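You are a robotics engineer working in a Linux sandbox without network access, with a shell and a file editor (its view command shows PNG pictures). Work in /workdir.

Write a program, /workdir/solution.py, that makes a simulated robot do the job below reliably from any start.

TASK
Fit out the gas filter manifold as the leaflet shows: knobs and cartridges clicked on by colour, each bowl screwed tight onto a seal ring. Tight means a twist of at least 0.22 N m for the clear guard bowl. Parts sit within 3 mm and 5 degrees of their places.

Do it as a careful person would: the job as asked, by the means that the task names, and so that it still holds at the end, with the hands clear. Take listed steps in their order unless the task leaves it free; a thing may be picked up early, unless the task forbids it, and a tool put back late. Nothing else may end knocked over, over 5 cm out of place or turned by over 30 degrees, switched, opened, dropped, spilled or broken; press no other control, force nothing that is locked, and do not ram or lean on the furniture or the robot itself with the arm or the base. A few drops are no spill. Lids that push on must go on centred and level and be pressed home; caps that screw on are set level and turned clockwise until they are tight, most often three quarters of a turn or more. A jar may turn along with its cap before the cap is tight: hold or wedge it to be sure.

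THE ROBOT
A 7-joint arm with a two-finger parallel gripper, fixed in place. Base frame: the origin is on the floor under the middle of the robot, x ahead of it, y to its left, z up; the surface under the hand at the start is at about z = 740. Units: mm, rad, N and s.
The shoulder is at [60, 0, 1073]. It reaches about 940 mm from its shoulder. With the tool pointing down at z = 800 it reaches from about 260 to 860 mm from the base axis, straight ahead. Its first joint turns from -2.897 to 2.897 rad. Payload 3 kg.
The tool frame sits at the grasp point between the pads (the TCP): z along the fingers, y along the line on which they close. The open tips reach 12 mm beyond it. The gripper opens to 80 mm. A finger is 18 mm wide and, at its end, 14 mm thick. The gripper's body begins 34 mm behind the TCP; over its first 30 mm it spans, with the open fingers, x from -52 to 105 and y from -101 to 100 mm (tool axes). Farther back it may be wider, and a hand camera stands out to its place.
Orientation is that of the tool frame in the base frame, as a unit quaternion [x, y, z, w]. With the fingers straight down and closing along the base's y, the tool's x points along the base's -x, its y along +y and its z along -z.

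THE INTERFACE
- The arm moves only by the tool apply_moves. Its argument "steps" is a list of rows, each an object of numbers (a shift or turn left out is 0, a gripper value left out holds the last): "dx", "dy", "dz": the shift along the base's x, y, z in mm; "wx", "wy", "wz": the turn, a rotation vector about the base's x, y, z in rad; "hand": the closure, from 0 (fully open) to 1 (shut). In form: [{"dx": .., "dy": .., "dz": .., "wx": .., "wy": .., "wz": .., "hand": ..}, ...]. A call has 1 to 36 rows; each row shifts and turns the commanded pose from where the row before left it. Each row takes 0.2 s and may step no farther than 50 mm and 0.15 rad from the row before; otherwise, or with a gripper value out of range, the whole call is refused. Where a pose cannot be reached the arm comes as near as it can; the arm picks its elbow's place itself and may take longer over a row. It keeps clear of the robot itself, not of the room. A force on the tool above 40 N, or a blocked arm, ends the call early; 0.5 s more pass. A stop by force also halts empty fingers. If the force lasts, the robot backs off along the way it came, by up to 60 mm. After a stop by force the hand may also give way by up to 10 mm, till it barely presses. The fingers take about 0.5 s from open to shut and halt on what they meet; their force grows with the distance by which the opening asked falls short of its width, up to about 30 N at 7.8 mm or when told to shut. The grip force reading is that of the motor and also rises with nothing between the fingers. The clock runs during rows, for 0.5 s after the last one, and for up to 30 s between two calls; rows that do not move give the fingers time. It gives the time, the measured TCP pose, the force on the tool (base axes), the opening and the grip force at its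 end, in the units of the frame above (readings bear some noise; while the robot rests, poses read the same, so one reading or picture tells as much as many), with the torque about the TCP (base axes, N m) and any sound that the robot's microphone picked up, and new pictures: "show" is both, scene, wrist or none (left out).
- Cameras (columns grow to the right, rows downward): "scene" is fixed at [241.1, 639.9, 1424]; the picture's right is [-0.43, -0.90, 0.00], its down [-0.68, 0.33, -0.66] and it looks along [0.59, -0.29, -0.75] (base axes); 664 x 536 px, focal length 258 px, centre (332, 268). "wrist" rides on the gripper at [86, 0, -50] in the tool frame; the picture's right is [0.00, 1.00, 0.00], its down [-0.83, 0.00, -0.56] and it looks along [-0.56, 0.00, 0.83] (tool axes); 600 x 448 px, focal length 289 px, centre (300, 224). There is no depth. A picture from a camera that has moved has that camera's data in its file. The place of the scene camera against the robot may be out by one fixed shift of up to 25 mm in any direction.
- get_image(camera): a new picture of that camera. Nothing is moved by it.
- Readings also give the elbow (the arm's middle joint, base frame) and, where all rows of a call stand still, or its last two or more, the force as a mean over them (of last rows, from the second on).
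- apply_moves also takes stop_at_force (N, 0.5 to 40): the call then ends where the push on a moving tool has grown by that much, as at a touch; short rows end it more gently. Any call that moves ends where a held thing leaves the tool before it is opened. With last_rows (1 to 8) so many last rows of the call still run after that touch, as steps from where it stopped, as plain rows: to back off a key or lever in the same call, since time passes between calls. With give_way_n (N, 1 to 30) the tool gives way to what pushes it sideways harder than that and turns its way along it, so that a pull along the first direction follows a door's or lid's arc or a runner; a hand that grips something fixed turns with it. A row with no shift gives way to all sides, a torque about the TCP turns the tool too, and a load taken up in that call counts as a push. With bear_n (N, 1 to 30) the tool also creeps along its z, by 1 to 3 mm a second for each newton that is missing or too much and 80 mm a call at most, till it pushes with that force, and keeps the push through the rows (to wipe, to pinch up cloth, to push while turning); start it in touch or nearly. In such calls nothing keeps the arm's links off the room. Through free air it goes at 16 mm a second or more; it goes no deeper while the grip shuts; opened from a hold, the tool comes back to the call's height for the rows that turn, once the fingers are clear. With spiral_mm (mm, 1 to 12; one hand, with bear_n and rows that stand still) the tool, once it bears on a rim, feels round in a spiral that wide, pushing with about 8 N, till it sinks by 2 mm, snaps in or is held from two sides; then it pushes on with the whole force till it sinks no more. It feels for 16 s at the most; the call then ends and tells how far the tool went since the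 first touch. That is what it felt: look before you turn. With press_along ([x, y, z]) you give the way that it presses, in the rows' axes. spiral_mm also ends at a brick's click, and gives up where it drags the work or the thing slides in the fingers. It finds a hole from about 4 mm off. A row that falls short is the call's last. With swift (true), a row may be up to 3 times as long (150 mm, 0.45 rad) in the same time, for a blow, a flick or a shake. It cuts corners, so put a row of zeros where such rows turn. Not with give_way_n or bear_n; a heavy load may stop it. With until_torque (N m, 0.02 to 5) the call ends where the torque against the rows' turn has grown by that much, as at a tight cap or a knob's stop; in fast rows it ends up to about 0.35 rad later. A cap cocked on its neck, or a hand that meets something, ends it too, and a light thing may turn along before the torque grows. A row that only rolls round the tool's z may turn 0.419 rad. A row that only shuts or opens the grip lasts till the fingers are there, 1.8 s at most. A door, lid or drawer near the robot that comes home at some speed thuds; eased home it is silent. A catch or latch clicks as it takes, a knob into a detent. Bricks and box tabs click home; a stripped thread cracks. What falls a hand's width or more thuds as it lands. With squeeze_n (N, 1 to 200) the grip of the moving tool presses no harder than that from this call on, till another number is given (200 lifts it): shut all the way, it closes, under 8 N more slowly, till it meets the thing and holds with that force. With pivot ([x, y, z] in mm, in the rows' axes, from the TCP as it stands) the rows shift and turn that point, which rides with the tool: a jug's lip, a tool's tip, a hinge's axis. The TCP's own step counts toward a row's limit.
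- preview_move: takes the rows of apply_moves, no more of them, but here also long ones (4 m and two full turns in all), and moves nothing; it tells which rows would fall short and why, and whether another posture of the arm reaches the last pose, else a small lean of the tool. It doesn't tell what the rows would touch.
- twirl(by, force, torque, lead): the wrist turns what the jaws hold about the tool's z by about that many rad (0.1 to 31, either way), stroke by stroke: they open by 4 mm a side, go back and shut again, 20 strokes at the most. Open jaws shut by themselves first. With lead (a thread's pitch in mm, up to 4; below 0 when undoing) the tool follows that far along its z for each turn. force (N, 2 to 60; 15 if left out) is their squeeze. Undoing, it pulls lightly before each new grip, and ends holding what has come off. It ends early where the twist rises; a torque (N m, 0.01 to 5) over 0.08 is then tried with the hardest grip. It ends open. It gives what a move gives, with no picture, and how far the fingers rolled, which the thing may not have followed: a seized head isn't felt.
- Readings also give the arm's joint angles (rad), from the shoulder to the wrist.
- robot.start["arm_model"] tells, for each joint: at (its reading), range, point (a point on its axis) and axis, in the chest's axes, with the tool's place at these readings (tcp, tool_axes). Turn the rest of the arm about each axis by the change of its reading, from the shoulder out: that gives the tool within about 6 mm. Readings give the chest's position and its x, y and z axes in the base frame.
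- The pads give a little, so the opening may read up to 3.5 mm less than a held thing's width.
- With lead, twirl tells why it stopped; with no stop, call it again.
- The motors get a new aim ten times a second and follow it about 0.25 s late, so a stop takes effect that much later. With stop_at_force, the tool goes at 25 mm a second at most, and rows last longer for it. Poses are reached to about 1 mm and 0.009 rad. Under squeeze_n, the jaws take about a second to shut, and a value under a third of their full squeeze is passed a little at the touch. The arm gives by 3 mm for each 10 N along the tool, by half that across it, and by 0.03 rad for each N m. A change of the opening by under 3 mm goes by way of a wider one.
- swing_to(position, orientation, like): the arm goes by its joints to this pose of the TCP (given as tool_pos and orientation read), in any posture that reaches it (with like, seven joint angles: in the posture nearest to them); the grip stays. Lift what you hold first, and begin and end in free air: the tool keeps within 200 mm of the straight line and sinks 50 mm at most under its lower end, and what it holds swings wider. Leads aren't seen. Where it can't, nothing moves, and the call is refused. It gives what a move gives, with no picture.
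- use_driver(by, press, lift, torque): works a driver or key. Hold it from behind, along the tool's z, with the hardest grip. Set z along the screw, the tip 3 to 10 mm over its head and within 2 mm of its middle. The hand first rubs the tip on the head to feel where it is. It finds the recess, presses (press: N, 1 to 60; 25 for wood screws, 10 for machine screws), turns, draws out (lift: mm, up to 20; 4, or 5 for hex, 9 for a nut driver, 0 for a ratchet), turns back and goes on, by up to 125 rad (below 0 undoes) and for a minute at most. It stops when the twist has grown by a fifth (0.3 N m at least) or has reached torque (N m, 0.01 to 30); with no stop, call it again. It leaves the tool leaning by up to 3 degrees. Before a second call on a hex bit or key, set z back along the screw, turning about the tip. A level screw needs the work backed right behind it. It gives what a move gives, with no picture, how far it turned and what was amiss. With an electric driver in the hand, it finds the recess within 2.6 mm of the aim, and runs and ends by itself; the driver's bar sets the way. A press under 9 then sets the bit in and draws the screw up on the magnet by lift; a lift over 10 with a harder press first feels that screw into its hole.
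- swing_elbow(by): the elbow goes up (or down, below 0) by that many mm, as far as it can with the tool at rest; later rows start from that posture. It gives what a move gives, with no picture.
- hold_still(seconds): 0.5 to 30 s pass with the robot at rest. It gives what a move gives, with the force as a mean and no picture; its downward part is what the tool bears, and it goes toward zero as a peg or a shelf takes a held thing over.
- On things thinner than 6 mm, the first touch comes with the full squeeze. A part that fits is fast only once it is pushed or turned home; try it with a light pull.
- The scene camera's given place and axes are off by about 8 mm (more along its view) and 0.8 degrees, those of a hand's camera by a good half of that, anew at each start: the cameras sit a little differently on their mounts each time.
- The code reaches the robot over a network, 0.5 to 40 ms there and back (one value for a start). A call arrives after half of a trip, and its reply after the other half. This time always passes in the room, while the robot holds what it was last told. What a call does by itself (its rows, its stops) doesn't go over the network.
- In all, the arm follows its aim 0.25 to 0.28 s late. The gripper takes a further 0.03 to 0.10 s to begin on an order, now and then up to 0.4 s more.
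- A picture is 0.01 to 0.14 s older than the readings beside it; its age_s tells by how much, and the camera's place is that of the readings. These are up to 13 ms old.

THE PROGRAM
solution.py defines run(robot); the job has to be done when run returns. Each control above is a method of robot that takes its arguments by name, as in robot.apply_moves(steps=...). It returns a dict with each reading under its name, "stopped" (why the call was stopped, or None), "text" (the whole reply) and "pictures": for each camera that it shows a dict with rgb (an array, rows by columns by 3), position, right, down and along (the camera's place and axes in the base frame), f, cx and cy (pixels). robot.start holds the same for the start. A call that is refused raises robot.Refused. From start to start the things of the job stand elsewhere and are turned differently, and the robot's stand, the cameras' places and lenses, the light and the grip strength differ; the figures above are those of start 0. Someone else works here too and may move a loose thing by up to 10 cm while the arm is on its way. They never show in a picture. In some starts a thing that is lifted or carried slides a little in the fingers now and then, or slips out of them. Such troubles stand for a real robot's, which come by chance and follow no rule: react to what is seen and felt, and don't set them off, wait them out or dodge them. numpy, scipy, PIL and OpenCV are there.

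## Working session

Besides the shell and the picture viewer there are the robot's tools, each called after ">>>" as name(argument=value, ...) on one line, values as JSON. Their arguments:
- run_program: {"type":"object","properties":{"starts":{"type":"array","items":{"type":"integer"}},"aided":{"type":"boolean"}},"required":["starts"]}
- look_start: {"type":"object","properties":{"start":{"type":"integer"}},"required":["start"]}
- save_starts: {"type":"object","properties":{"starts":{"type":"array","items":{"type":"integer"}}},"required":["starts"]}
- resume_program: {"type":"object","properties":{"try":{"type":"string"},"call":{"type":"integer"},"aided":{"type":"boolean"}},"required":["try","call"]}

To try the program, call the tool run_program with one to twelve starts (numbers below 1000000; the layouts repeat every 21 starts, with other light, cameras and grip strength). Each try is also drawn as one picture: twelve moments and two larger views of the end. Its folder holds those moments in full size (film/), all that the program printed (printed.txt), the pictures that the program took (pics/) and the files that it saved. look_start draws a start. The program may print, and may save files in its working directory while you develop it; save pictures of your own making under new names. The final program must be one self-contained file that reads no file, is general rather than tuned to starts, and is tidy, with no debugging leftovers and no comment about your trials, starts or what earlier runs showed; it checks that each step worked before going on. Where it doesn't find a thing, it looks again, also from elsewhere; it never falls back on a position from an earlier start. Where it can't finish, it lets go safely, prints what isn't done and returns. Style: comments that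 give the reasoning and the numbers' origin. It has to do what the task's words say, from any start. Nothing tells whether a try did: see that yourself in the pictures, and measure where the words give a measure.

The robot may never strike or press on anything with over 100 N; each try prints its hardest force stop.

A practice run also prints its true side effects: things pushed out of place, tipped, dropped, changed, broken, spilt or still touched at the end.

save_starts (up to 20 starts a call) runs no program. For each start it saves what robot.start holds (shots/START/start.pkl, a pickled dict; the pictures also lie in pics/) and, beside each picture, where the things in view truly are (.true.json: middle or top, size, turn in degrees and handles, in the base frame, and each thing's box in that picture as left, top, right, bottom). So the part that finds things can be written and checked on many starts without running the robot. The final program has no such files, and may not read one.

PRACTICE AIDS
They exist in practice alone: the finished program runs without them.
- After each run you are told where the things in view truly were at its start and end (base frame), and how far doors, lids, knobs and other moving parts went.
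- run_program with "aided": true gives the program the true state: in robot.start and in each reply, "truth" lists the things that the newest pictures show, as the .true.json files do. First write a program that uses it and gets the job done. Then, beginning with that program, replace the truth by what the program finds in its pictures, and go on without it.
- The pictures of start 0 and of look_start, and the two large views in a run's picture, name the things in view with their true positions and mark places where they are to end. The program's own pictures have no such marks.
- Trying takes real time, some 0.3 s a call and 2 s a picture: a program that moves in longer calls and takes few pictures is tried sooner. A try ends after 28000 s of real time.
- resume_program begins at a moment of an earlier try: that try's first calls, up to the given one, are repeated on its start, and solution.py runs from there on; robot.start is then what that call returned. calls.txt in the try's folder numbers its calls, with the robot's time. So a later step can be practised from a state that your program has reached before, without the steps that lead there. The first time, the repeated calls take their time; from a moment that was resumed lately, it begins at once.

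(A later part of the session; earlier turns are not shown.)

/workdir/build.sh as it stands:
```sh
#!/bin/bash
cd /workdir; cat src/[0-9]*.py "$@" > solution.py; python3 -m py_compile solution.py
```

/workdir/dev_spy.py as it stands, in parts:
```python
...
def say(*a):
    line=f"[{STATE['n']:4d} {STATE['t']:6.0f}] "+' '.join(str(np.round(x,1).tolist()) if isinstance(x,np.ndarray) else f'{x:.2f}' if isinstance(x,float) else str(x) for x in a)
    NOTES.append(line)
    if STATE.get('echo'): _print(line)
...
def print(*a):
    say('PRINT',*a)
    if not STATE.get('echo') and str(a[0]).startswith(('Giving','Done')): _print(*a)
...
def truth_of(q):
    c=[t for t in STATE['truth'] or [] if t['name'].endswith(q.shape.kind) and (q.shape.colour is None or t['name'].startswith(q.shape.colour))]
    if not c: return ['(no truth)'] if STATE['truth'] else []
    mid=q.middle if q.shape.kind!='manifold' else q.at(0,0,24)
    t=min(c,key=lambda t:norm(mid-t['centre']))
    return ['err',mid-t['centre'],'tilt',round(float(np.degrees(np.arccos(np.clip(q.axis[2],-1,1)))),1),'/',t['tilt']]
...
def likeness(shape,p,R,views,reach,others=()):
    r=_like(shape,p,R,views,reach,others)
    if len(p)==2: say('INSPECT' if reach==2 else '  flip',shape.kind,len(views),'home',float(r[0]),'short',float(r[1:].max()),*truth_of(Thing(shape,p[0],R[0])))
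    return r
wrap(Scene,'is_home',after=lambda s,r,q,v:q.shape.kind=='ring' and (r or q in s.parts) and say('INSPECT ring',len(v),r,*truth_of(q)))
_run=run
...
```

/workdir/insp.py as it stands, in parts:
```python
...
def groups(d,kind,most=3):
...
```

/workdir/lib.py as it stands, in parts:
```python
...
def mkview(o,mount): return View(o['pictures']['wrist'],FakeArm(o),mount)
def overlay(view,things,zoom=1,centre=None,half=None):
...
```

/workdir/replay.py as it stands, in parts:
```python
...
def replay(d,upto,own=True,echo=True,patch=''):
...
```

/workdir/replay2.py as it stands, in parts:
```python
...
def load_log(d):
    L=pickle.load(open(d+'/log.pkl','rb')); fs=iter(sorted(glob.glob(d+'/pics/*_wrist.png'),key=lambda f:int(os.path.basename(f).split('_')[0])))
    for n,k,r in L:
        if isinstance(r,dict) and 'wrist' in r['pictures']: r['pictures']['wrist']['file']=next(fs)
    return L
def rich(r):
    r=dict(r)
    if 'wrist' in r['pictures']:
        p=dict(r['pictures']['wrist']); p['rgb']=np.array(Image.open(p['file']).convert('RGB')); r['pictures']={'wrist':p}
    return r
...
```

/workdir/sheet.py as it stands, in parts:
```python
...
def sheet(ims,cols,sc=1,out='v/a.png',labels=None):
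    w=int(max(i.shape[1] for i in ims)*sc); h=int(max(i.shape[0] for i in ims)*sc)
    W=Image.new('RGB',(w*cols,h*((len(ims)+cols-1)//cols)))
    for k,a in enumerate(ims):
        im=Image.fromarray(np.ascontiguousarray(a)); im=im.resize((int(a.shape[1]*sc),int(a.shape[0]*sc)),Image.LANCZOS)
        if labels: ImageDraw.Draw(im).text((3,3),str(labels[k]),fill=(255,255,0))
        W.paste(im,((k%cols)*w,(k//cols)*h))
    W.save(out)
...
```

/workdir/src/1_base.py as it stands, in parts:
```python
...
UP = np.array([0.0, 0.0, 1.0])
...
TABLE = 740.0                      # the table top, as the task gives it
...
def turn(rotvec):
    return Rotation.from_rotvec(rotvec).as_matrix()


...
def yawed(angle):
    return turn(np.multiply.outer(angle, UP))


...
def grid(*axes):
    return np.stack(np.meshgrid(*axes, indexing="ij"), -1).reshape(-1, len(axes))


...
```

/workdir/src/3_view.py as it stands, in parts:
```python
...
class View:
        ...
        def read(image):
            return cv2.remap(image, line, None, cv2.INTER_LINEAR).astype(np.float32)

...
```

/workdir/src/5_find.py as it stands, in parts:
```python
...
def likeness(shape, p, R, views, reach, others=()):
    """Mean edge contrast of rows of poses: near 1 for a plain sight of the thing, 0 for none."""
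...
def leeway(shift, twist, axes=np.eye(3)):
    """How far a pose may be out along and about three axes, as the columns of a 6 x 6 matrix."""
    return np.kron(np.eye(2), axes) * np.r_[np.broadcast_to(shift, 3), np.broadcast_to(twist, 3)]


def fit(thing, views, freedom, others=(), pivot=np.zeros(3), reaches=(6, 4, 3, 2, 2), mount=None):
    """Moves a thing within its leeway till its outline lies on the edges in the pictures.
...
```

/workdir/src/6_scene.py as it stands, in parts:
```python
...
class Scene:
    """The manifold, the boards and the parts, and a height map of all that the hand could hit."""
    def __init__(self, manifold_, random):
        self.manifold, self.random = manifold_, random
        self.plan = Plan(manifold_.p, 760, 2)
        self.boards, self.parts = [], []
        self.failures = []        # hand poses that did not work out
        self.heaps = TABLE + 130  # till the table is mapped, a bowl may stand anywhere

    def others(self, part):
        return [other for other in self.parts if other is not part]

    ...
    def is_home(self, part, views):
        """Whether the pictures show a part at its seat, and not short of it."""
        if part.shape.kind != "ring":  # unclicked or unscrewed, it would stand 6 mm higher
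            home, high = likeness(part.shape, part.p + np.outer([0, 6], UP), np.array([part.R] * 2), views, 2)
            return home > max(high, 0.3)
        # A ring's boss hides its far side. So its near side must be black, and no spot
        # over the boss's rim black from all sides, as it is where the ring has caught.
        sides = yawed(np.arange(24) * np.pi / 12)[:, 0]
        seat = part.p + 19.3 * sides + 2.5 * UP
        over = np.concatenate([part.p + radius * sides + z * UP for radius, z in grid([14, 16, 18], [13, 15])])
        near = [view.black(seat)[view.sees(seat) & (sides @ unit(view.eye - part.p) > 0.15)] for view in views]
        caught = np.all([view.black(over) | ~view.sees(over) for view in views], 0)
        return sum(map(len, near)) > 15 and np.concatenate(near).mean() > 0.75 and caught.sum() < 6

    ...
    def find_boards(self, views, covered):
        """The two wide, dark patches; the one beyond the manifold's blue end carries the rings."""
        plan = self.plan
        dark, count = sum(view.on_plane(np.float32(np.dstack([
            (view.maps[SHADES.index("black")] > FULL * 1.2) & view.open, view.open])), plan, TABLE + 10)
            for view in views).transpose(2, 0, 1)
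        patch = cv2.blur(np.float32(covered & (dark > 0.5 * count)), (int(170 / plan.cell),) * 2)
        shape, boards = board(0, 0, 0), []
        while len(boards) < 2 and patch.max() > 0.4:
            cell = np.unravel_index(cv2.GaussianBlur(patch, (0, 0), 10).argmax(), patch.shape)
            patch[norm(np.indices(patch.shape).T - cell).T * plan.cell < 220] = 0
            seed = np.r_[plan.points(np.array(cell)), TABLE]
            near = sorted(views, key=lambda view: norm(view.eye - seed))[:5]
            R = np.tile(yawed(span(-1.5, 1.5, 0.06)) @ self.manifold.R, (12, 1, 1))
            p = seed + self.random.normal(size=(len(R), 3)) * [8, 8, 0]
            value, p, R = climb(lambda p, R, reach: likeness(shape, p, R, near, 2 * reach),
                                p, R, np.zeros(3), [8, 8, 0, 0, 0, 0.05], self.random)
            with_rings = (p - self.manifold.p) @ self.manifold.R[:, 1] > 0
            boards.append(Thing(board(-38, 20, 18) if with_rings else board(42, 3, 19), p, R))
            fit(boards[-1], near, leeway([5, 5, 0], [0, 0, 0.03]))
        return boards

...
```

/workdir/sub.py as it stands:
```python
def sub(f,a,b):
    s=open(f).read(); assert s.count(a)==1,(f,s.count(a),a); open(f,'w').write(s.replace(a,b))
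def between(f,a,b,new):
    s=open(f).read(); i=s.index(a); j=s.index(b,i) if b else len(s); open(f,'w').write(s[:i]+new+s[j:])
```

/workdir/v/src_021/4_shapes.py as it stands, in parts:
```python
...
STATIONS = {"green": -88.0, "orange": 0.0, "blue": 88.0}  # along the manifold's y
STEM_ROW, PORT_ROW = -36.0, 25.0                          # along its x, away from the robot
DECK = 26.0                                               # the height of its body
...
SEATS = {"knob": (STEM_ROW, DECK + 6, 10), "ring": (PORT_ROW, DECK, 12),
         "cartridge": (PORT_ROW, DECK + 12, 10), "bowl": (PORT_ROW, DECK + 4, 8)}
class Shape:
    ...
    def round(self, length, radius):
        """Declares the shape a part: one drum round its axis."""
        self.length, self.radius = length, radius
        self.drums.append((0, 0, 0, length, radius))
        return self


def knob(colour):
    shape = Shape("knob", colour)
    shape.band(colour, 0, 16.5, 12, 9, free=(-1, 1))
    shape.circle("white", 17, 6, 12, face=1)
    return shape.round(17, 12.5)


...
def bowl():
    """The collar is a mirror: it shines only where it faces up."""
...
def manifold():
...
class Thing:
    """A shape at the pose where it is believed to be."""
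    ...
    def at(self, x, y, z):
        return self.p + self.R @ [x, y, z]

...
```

```bash
cd /workdir && grep -H "INSPECT \(knob\|cartridge\|bowl\)" runs/02[01]_*/notes.txt | awk '{for(i=1;i<=NF;i++){if($i=="home")h=$(i+1); if($i=="short")s=$(i+1)}; if(h<0.5||h-s<0.17)print}' | cut -c1-150; cat insp.py | head -40; cat t_insp.py | head -60
```

```text
runs/020_start48/notes.txt:[ 522   1206] INSPECT bowl 4 home 0.49 short 0.27 err [-0.1, 0.5, 0.5] tilt 0.00 / 0
runs/021_start43/notes.txt:[ 323    587] INSPECT cartridge 4 home 0.49 short 0.43 err [-0.9, -2.0, -0.5] tilt 0.00 / 3
runs/021_start43/notes.txt:[ 428   1029] INSPECT bowl 4 home 0.48 short 0.32 err [1.3, 0.2, 0.5] tilt 0.00 / 0
runs/021_start44/notes.txt:[ 313    568] INSPECT cartridge 4 home 0.61 short 0.47 err [-0.0, -0.2, -0.5] tilt 0.00 / 1
runs/021_start49/notes.txt:[ 483   1120] INSPECT bowl 4 home 0.49 short 0.27 err [-0.5, 0.4, 0.5] tilt 0.00 / 0
runs/021_start54/notes.txt:[ 139    252] INSPECT knob 4 home 0.33 short 0.16 err [-0.2, 0.1, -0.5] tilt 0.00 / 0
runs/021_start54/notes.txt:[ 658   1442] INSPECT bowl 4 home 0.48 short 0.27 err [0.5, 0.4, 0.5] tilt 0.00 / 0
runs/021_start60/notes.txt:[ 328    603] INSPECT cartridge 4 home 0.69 short 0.53 err [-1.8, 0.1, -0.5] tilt 0.00 / 1
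runs/021_start60/notes.txt:[ 328    603] INSPECT cartridge 4 home 0.52 short 0.38 err [0.1, -0.9, -0.5] tilt 0.00 / 1
runs/021_start60/notes.txt:[ 451   1068] INSPECT bowl 4 home 0.45 short 0.25 err [0.5, 0.3, 0.5] tilt 0.00 / 0
# dev: the picture groups of each inspection in a run, with the manifold fitted to them
from lib import *
from replay import rich,load_log
import re
def groups(d,kind,most=3):
    notes=open(d+'/notes.txt').read().splitlines(); L=load_log(d)
    m=re.search(r'mount (\[.*?\]) (\[.*?\])',next(l for l in notes if 'SURVEY' in l)); mount=np.r_[eval(m[1]),np.array(eval(m[2]))/1000]
    pics=[(i,r) for i,(_,k,r) in enumerate(L) if isinstance(r,dict) and 'wrist' in r['pictures']]
    for n,c in sorted({(int(l[1:5]),int(l.split('INSPECT')[1].split()[1])) for l in notes if 'INSPECT '+kind in l})[:most]:
        g=[r for i,r in pics if i<=n][-c:]; V=[mkview(rich(r),mount) for r in g]
        T=list({t['name']+str(np.round(np.array(t['centre'])/8)):t for r in g for t in r['truth']}.values())
        t=next(t for t in T if t['name']=='filter manifold')
        M=Thing(manifold(),np.r_[t['centre'][:2],TABLE],yawed(np.radians(t['yaw']+90)))
        K=[Thing(knob(c),M.at(STEM_ROW,y,DECK+6),M.R) for c,y in STATIONS.items()]
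        fit(M,V,leeway([3,3,0],[0,0,.02]),K,reaches=(3,2,2,2))
        yield n,V,M,T
if __name__=='__main__':
    ims=[];lab=[]
    for s in sys.argv[1:]:
        n,V,M,T=next(groups('runs/019_start'+s,'ring'))
        for y in (-88,0,88):
            q=Thing(ring(),M.at(25,y,DECK),M.R)
            for v in V: ims.append(overlay(v,[q],3,q.middle,42)); lab.append((s,y))
    sheet(ims,4,1,labels=lab)
from insp import *
out=[]
for s in sys.argv[1:]:
  for n,V,M,T in groups('runs/019_start'+s,'ring',5):
    S=Scene(M,None)
    for y in (-88,0,88):
        q=Thing(ring(),M.at(25,y,DECK),M.R); part=q; views=V
        t=min((t for t in T if t['name'].endswith('ring')),key=lambda t:norm(q.middle-t['centre']))
        sides = yawed(np.arange(24) * np.pi / 12)[:, 0]
        seat = part.p + 19.3 * sides + 2.5 * UP
        over = np.concatenate([part.p + radius * sides + height * UP for radius, height in grid([14, 16, 18], [13, 15])])
        near = [view.black(seat)[view.sees(seat) & (sides @ unit(view.eye - part.p) > 0.15)] for view in views]
        caught = np.all([view.black(over) | ~view.sees(over) for view in views], 0)
        out.append((s,n,y,t['tilt'],round(t['centre'][2]-q.middle[2]),sum(map(len, near)),np.concatenate(near).mean().round(2),caught.sum(),S.is_home(q,V)))
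  for n,V,M,T in groups('runs/019_start'+s,'knob',1):
    S=Scene(M,None); out.append((s,n,'empty',99,99,0,0,0,[S.is_home(Thing(ring(),M.at(25,y,DECK),M.R),V) for y in (-88,0,88)]))
pickle.dump(out,open(f'v/insp{sys.argv[1]}.pkl','wb'))
```

```bash
cd /workdir && cat lib.py | head -50; cat replay.py | head -40; cat > t_insp2.py <<'EOF'
from insp import *
ims=[];lab=[]
n,V,M,T=next(groups('runs/021_start54','knob'))
for c,y in STATIONS.items():
    q=Thing(knob(c),M.at(STEM_ROW,y,DECK+6),M.R)
    for v in V: ims.append(overlay(v,[q],3,q.middle,42)); lab.append((c,round(float(likeness(q.shape,q.p[None],q.R[None],[v],2)[0]),2)))
sheet(ims,4,1,labels=lab)
EOF
python3 t_insp2.py; cat sheet.py | head -20
```

```text
# dev: loads src into one namespace
import glob
exec(compile(''.join(open(f).read() for f in sorted(glob.glob('/workdir/src/[0-9]*.py'))),'/workdir/_all.py','exec'))
open('/workdir/_all.py','w').write(''.join(open(f).read() for f in sorted(glob.glob('/workdir/src/[0-9]*.py'))))
from data import logs,load
from sheet import sheet
import time,sys,pickle
np.set_printoptions(precision=2,suppress=True,linewidth=200)
class FakeArm:
    def __init__(s,o): s.p=np.array(o['tool_pos'],float); s.R=Rotation.from_quat(o['orientation']).as_matrix(); s.width=o['gripper_width']
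def mkview(o,mount): return View(o['pictures']['wrist'],FakeArm(o),mount)
def overlay(view,things,zoom=1,centre=None,half=None):
    im=view.rgb.copy(); im[~view.open]=im[~view.open]//2+np.uint8([60,0,60])
    x0=y0=0
    if centre is not None:
        c=view.project(centre); x0=int(np.clip(c[0]-half,0,600-2*half)); y0=int(np.clip(c[1]-half,0,448-2*half)); im=im[y0:y0+2*half,x0:x0+2*half]
    im=cv2.resize(im,None,fx=zoom,fy=zoom,interpolation=cv2.INTER_CUBIC)
    for t in things:
        P,N,S=t.shape.outline(t.p[None],t.R[None],view.eye)
        for u in view.project(P[0][S[0]]):
            u=(u-[x0,y0]+.5)*zoom-.5
            if abs(u).max()<5000: cv2.circle(im,tuple(np.int32(np.round(u*16))),int(16*(0.7 if zoom<2 else 1.3)),(255,255,0) if t.shape.kind!='manifold' else (255,0,255),-1,cv2.LINE_AA,4)
    return im[::-1,::-1]
# dev: replay(rundir, upto) re-runs the program on the logged replies; returns its namespace (ns['JOB'] is the Job)
import pickle,glob,os,sys,numpy as np
from PIL import Image
class Stop(BaseException): pass
def load_log(d):
    L=pickle.load(open(d+'/log.pkl','rb')); fs=iter(sorted(glob.glob(d+'/pics/*_wrist.png'),key=lambda f:int(os.path.basename(f).split('_')[0])))
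    for n,k,r in L:
        if isinstance(r,dict) and 'wrist' in r['pictures']: r['pictures']['wrist']['file']=next(fs)
    return L
def rich(r):
    r=dict(r)
    if 'wrist' in r['pictures']:
        p=dict(r['pictures']['wrist']); p['rgb']=np.array(Image.open(p['file']).convert('RGB')); r['pictures']={'wrist':p}
    return r
class Fake:
    class Refused(Exception): pass
    def __init__(s,L,upto): s.L,s.i,s.upto=L,0,upto; s.start=rich(L[0][2])
    def __getattr__(s,name):
        def call(**k):
            s.i+=1
            if s.i>s.upto or s.i>=len(s.L): raise Stop
            n,_,r=s.L[s.i]
            if n!=name: print('DIVERGED at',s.i,n,name); raise Stop
            if isinstance(r,str): raise s.Refused(r)
            return rich(r)
        return call
def replay(d,upto,own=True,echo=True,patch=''):
    src=open(d+'/solution.py').read() if own else ''.join(open(f).read() for f in sorted(glob.glob('/workdir/src/[0-9]*.py'))+['/workdir/dev_spy.py'])
    open('/workdir/_replay.py','w').write(src)
    ns={}; exec(compile(src,'/workdir/_replay.py','exec'),ns); exec(patch,ns); ns['STATE']['echo']=True
    if not echo: ns['_print']=lambda *a:None
    ns['wrap'](ns['Job'],'run',before=lambda j:ns.update(JOB=j))
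    try: ns['run'](Fake(load_log(d),upto))
    except Stop: pass
    return ns
import sys
from data import *
from PIL import Image, ImageDraw
def sheet(ims,cols,sc=1,out='v/a.png',labels=None):
    w=int(max(i.shape[1] for i in ims)*sc); h=int(max(i.shape[0] for i in ims)*sc)
    W=Image.new('RGB',(w*cols,h*((len(ims)+cols-1)//cols)))
    for k,a in enumerate(ims):
        im=Image.fromarray(np.ascontiguousarray(a)); im=im.resize((int(a.shape[1]*sc),int(a.shape[0]*sc)),Image.LANCZOS)
        if labels: ImageDraw.Draw(im).text((3,3),str(labels[k]),fill=(255,255,0))
        W.paste(im,((k%cols)*w,(k//cols)*h))
    W.save(out)
if __name__=='__main__':
    ims=[];lab=[]
    for k in map(int,sys.argv[1].split(',')):
        L,T=load(k)
        for i in map(int,sys.argv[2].split(',')): ims.append(L[i]['pictures']['wrist']['rgb'][::-1,::-1]); lab.append((k,i))
    sheet(ims,int(sys.argv[3]),float(sys.argv[4]),labels=lab)
```

View /workdir/v/a.png

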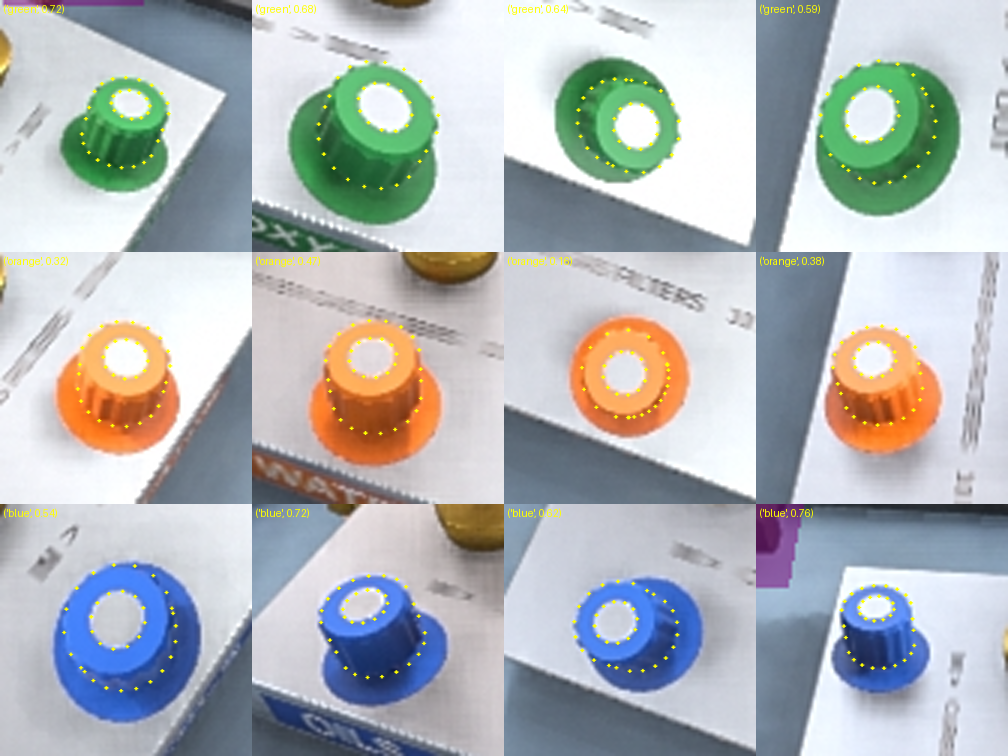

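```bash
cd /workdir && sed -i 's/            value, p, R = climb(lambda p, R, reach: likeness(shape, p, R, near, 2 \* reach),/            _, p, R = climb(lambda p, R, reach: likeness(shape, p, R, near, 2 * reach),/; s/^                                p, R, np.zeros(3), \[8, 8, 0, 0, 0, 0.05\], self.random)/                            p, R, np.zeros(3), [8, 8, 0, 0, 0, 0.05], self.random)/' src/6_scene.py && cat > t_insp3.py <<'EOF'
from insp import *
import os
def scores(shape,p,R,V):
    leans = turn(grid([-0.04, 0, 0.04], [-0.04, 0, 0.04], [0])) @ R
    return [likeness(shape, np.tile(p + z * UP, (9, 1)), leans, V, 2).max() for z in (0, 6,-6)]
mk={'knob':knob,'cartridge':cartridge,'bowl':lambda c:bowl()}
out={}
for d in sorted(glob.glob('runs/02[01]_*')):
    if not os.path.isdir(d+'/pics') or not os.path.exists(d+'/log.pkl'): continue
    for stage,tests in (('knob',[('knob',1),('cartridge',0)]),('ring',[('cartridge',0)]),('cartridge',[('cartridge',1),('bowl',0)]),('bowl',[('bowl',1)])):
        try: n,V,M,T=list(groups(d,stage,9))[-1]
        except Exception as e: continue
        for kind,there in tests:
            for c,y in STATIONS.items():
                out.setdefault((kind,there),[]).append(scores(mk[kind](c),M.at(SEATS[kind][0],y,SEATS[kind][1]),M.R,V))
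    # empty stems: the calibration pictures
    notes=open(d+'/notes.txt').read().splitlines(); L=load_log(d)
    m=re.search(r'mount (\[.*?\]) (\[.*?\])',next(l for l in notes if 'SURVEY' in l)); mount=np.r_[eval(m[1]),np.array(eval(m[2]))/1000]
    n=int(next(l for l in notes if 'calibration' in l)[1:5])
    g=[r for i,(_,k,r) in enumerate(L) if isinstance(r,dict) and 'wrist' in r['pictures'] and i<=n][-4:]; V=[mkview(rich(r),mount) for r in g]
    t=next(t for t in g[-1]['truth'] if t['name']=='filter manifold'); M=Thing(manifold(),np.r_[t['centre'][:2],TABLE],yawed(np.radians(t['yaw']+90)))
    fit(M,V,leeway([3,3,0],[0,0,.02]),reaches=(3,2,2,2))
    for c,y in STATIONS.items(): out.setdefault(('knob',0),[]).append(scores(knob(c),M.at(STEM_ROW,y,DECK+6),M.R,V))
for k,v in sorted(out.items()):
    v=np.array(v); print(k,len(v),'home',np.percentile(v[:,0],[0,10,50,100]),'home-high',np.percentile(v[:,0]-v[:,1],[0,10,50,100]),'home-low',np.percentile(v[:,0]-v[:,2],[0,10,50,100]))
EOF
time python3 t_insp3.py
```

```text
('bowl', 0) 36 home [0.01 0.07 0.1  0.15] home-high [-0.03 -0.02  0.01  0.04] home-low [-0.07 -0.03 -0.01  0.04]
('bowl', 1) 33 home [0.45 0.49 0.54 0.59] home-high [0.16 0.19 0.22 0.26] home-low [0.19 0.2  0.23 0.26]
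('cartridge', 0) 72 home [0.   0.01 0.02 0.07] home-high [-0.02 -0.01  0.    0.02] home-low [-0.04 -0.01  0.    0.02]
('cartridge', 1) 36 home [0.53 0.62 0.73 0.77] home-high [0.12 0.17 0.23 0.35] home-low [0.21 0.22 0.28 0.37]
('knob', 0) 39 home [0.17 0.18 0.21 0.35] home-high [0.01 0.03 0.06 0.13] home-low [-0.13 -0.06 -0.01  0.03]
('knob', 1) 36 home [0.41 0.64 0.65 0.68] home-high [0.18 0.24 0.27 0.31] home-low [0.12 0.21 0.26 0.35]
real	0m32.860s
user	0m32.342s
sys	0m0.443s
```

```bash
cd /workdir && cat > /tmp/e2.py <<'EOF'
import sys; sys.path.insert(0,'/workdir')
from sub import sub
sub('src/6_scene.py','''        if part.shape.kind != "ring":  # unclicked or unscrewed, it would stand 6 mm higher
            home, high = likeness(part.shape, part.p + np.outer([0, 6], UP), np.array([part.R] * 2), views, 2)
            return home > max(high, 0.3)
''','''        if part.shape.kind != "ring":
            # Unclicked or unscrewed, it would stand 6 mm higher. An empty seat fits all heights
            # alike, within 0.04; a part stands out by 0.12 or more, if it is allowed its slight lean.
            R = turn(grid([-0.04, 0, 0.04], [-0.04, 0, 0.04], [0])) @ part.R
            low, home, high = (likeness(part.shape, np.tile(part.p + z * UP, (len(R), 1)), R, views, 2).max()
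                               for z in (-6, 0, 6))
            return home > max(low, high) + 0.06
''')
sub('src/6_scene.py','''        self.failures = []        # hand poses that did not work out
        self.heaps = TABLE + 130  # till the table is mapped, a bowl may stand anywhere
''','''        self.failures = []             # hand poses that did not work out
        self.table = self.bare = None  # the cells of the table top, and those with nothing on them
        self.heaps = TABLE + 130       # heights of other things; till they are mapped, a bowl may stand anywhere
        self.into_heap = None          # how far each cell lies inside such a thing
''')
sub('dev_spy.py','''    if len(p)==2: say('INSPECT' if reach==2 else '  flip',shape.kind,len(views),'home',float(r[0]),'short',float(r[1:].max()),*truth_of(Thing(shape,p[0],R[0])))
''','''    if len(p)==2: say('  flip',shape.kind,len(views),'home',float(r[0]),'short',float(r[1:].max()),*truth_of(Thing(shape,p[0],R[0])))
    if len(p)==9 and reach==2: STATE.setdefault('hs',[]).append(round(float(r.max()),2))
''')
sub('dev_spy.py','''after=lambda s,r,q,v:q.shape.kind=='ring' and (r or q in s.parts) and say('INSPECT ring',len(v),r,*truth_of(q)))''',
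 '''before=lambda s,q,v:STATE.update(hs=[]),after=lambda s,r,q,v:(r or q in s.parts) and say('INSPECT',q.shape.kind,len(v),r,STATE['hs'],*truth_of(q)))''')
EOF
python3 /tmp/e2.py && cat > t_insp4.py <<'EOF'
from insp import *
mk={'knob':knob,'cartridge':cartridge,'bowl':lambda c:bowl()}
for d in sorted(glob.glob('runs/021_*')):
    res=[]
    for kind in mk:
        n,V,M,T=list(groups(d,kind,9))[-1]; S=Scene(M,None)
        for dz in (0,-6,-4):  # a seat believed lower stands for a part that sits too high
            res.append(''.join('Y' if S.is_home(Thing(mk[kind](c),M.at(SEATS[kind][0],y,SEATS[kind][1]+dz),M.R),V) else '-' for c,y in STATIONS.items()))
    print(d,res)
EOF
python3 t_insp4.py; ./build.sh dev_spy.py; awk 'length>120{print FILENAME": "FNR": "length}' src/*.py
```

```text
runs/021_start43 ['YYY', '---', '---', 'YYY', '---', '---', 'YYY', '---', '---']
runs/021_start44 ['YYY', '---', '---', 'YYY', '---', '---', 'YYY', '---', '---']
runs/021_start46 ['YYY', '---', '---', 'YYY', '---', '---', 'YYY', '---', '---']
runs/021_start49 ['YYY', '---', '---', 'YYY', '---', '---', 'YYY', '---', '---']
runs/021_start53 ['YYY', '---', '---', 'YYY', '---', '---', 'YYY', '---', '---']
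runs/021_start54 ['YYY', '---', '---', 'YYY', '---', '---', 'YYY', '---', '---']
runs/021_start59 ['YYY', '---', '---', 'YYY', '---', '---', 'YYY', '---', '---']
runs/021_start60 ['YYY', '---', '---', 'YYY', '---', '---', 'YYY', '---', '---']
```

```bash
cd /workdir && time python3 -c "
from replay import *
ns=replay('runs/021_start44',420,own=False,echo=False)
print('\n'.join(l for l in ns['NOTES'] if 'INSPECT' in l or 'PRINT' in l or 'Error' in l)[:2500]); print(ns['STATE']['n'])"
```

```text
DIVERGED at 403 apply_moves preview_move
[ 132    238] INSPECT knob 4 True [0.41, 0.66, 0.4] err [-0.0, 0.2, -0.5] tilt 0.00 / 0
[ 132    238] INSPECT knob 4 True [0.36, 0.64, 0.36] err [0.4, 0.2, -0.5] tilt 0.00 / 0
[ 132    238] INSPECT knob 4 True [0.43, 0.64, 0.4] err [0.9, 0.2, -0.5] tilt 0.00 / 0
[ 230    417] INSPECT ring 4 True [] err [-0.2, -0.1, 0.0] tilt 0.00 / 0
[ 230    417] INSPECT ring 4 True [] err [0.8, -1.1, 0.0] tilt 0.00 / 0
[ 230    417] INSPECT ring 4 True [] err [-0.7, -0.1, 0.0] tilt 0.00 / 0
[ 313    568] INSPECT cartridge 4 True [0.46, 0.72, 0.52] err [-1.0, -0.2, -0.5] tilt 0.00 / 0
[ 313    568] INSPECT cartridge 4 True [0.44, 0.76, 0.49] err [0.5, -0.2, -0.5] tilt 0.00 / 0
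[ 313    568] INSPECT cartridge 4 True [0.35, 0.64, 0.47] err [-0.0, -0.2, -0.5] tilt 0.00 / 1
402
real	1m24.897s
user	1m41.972s
sys	0m0.580s
```

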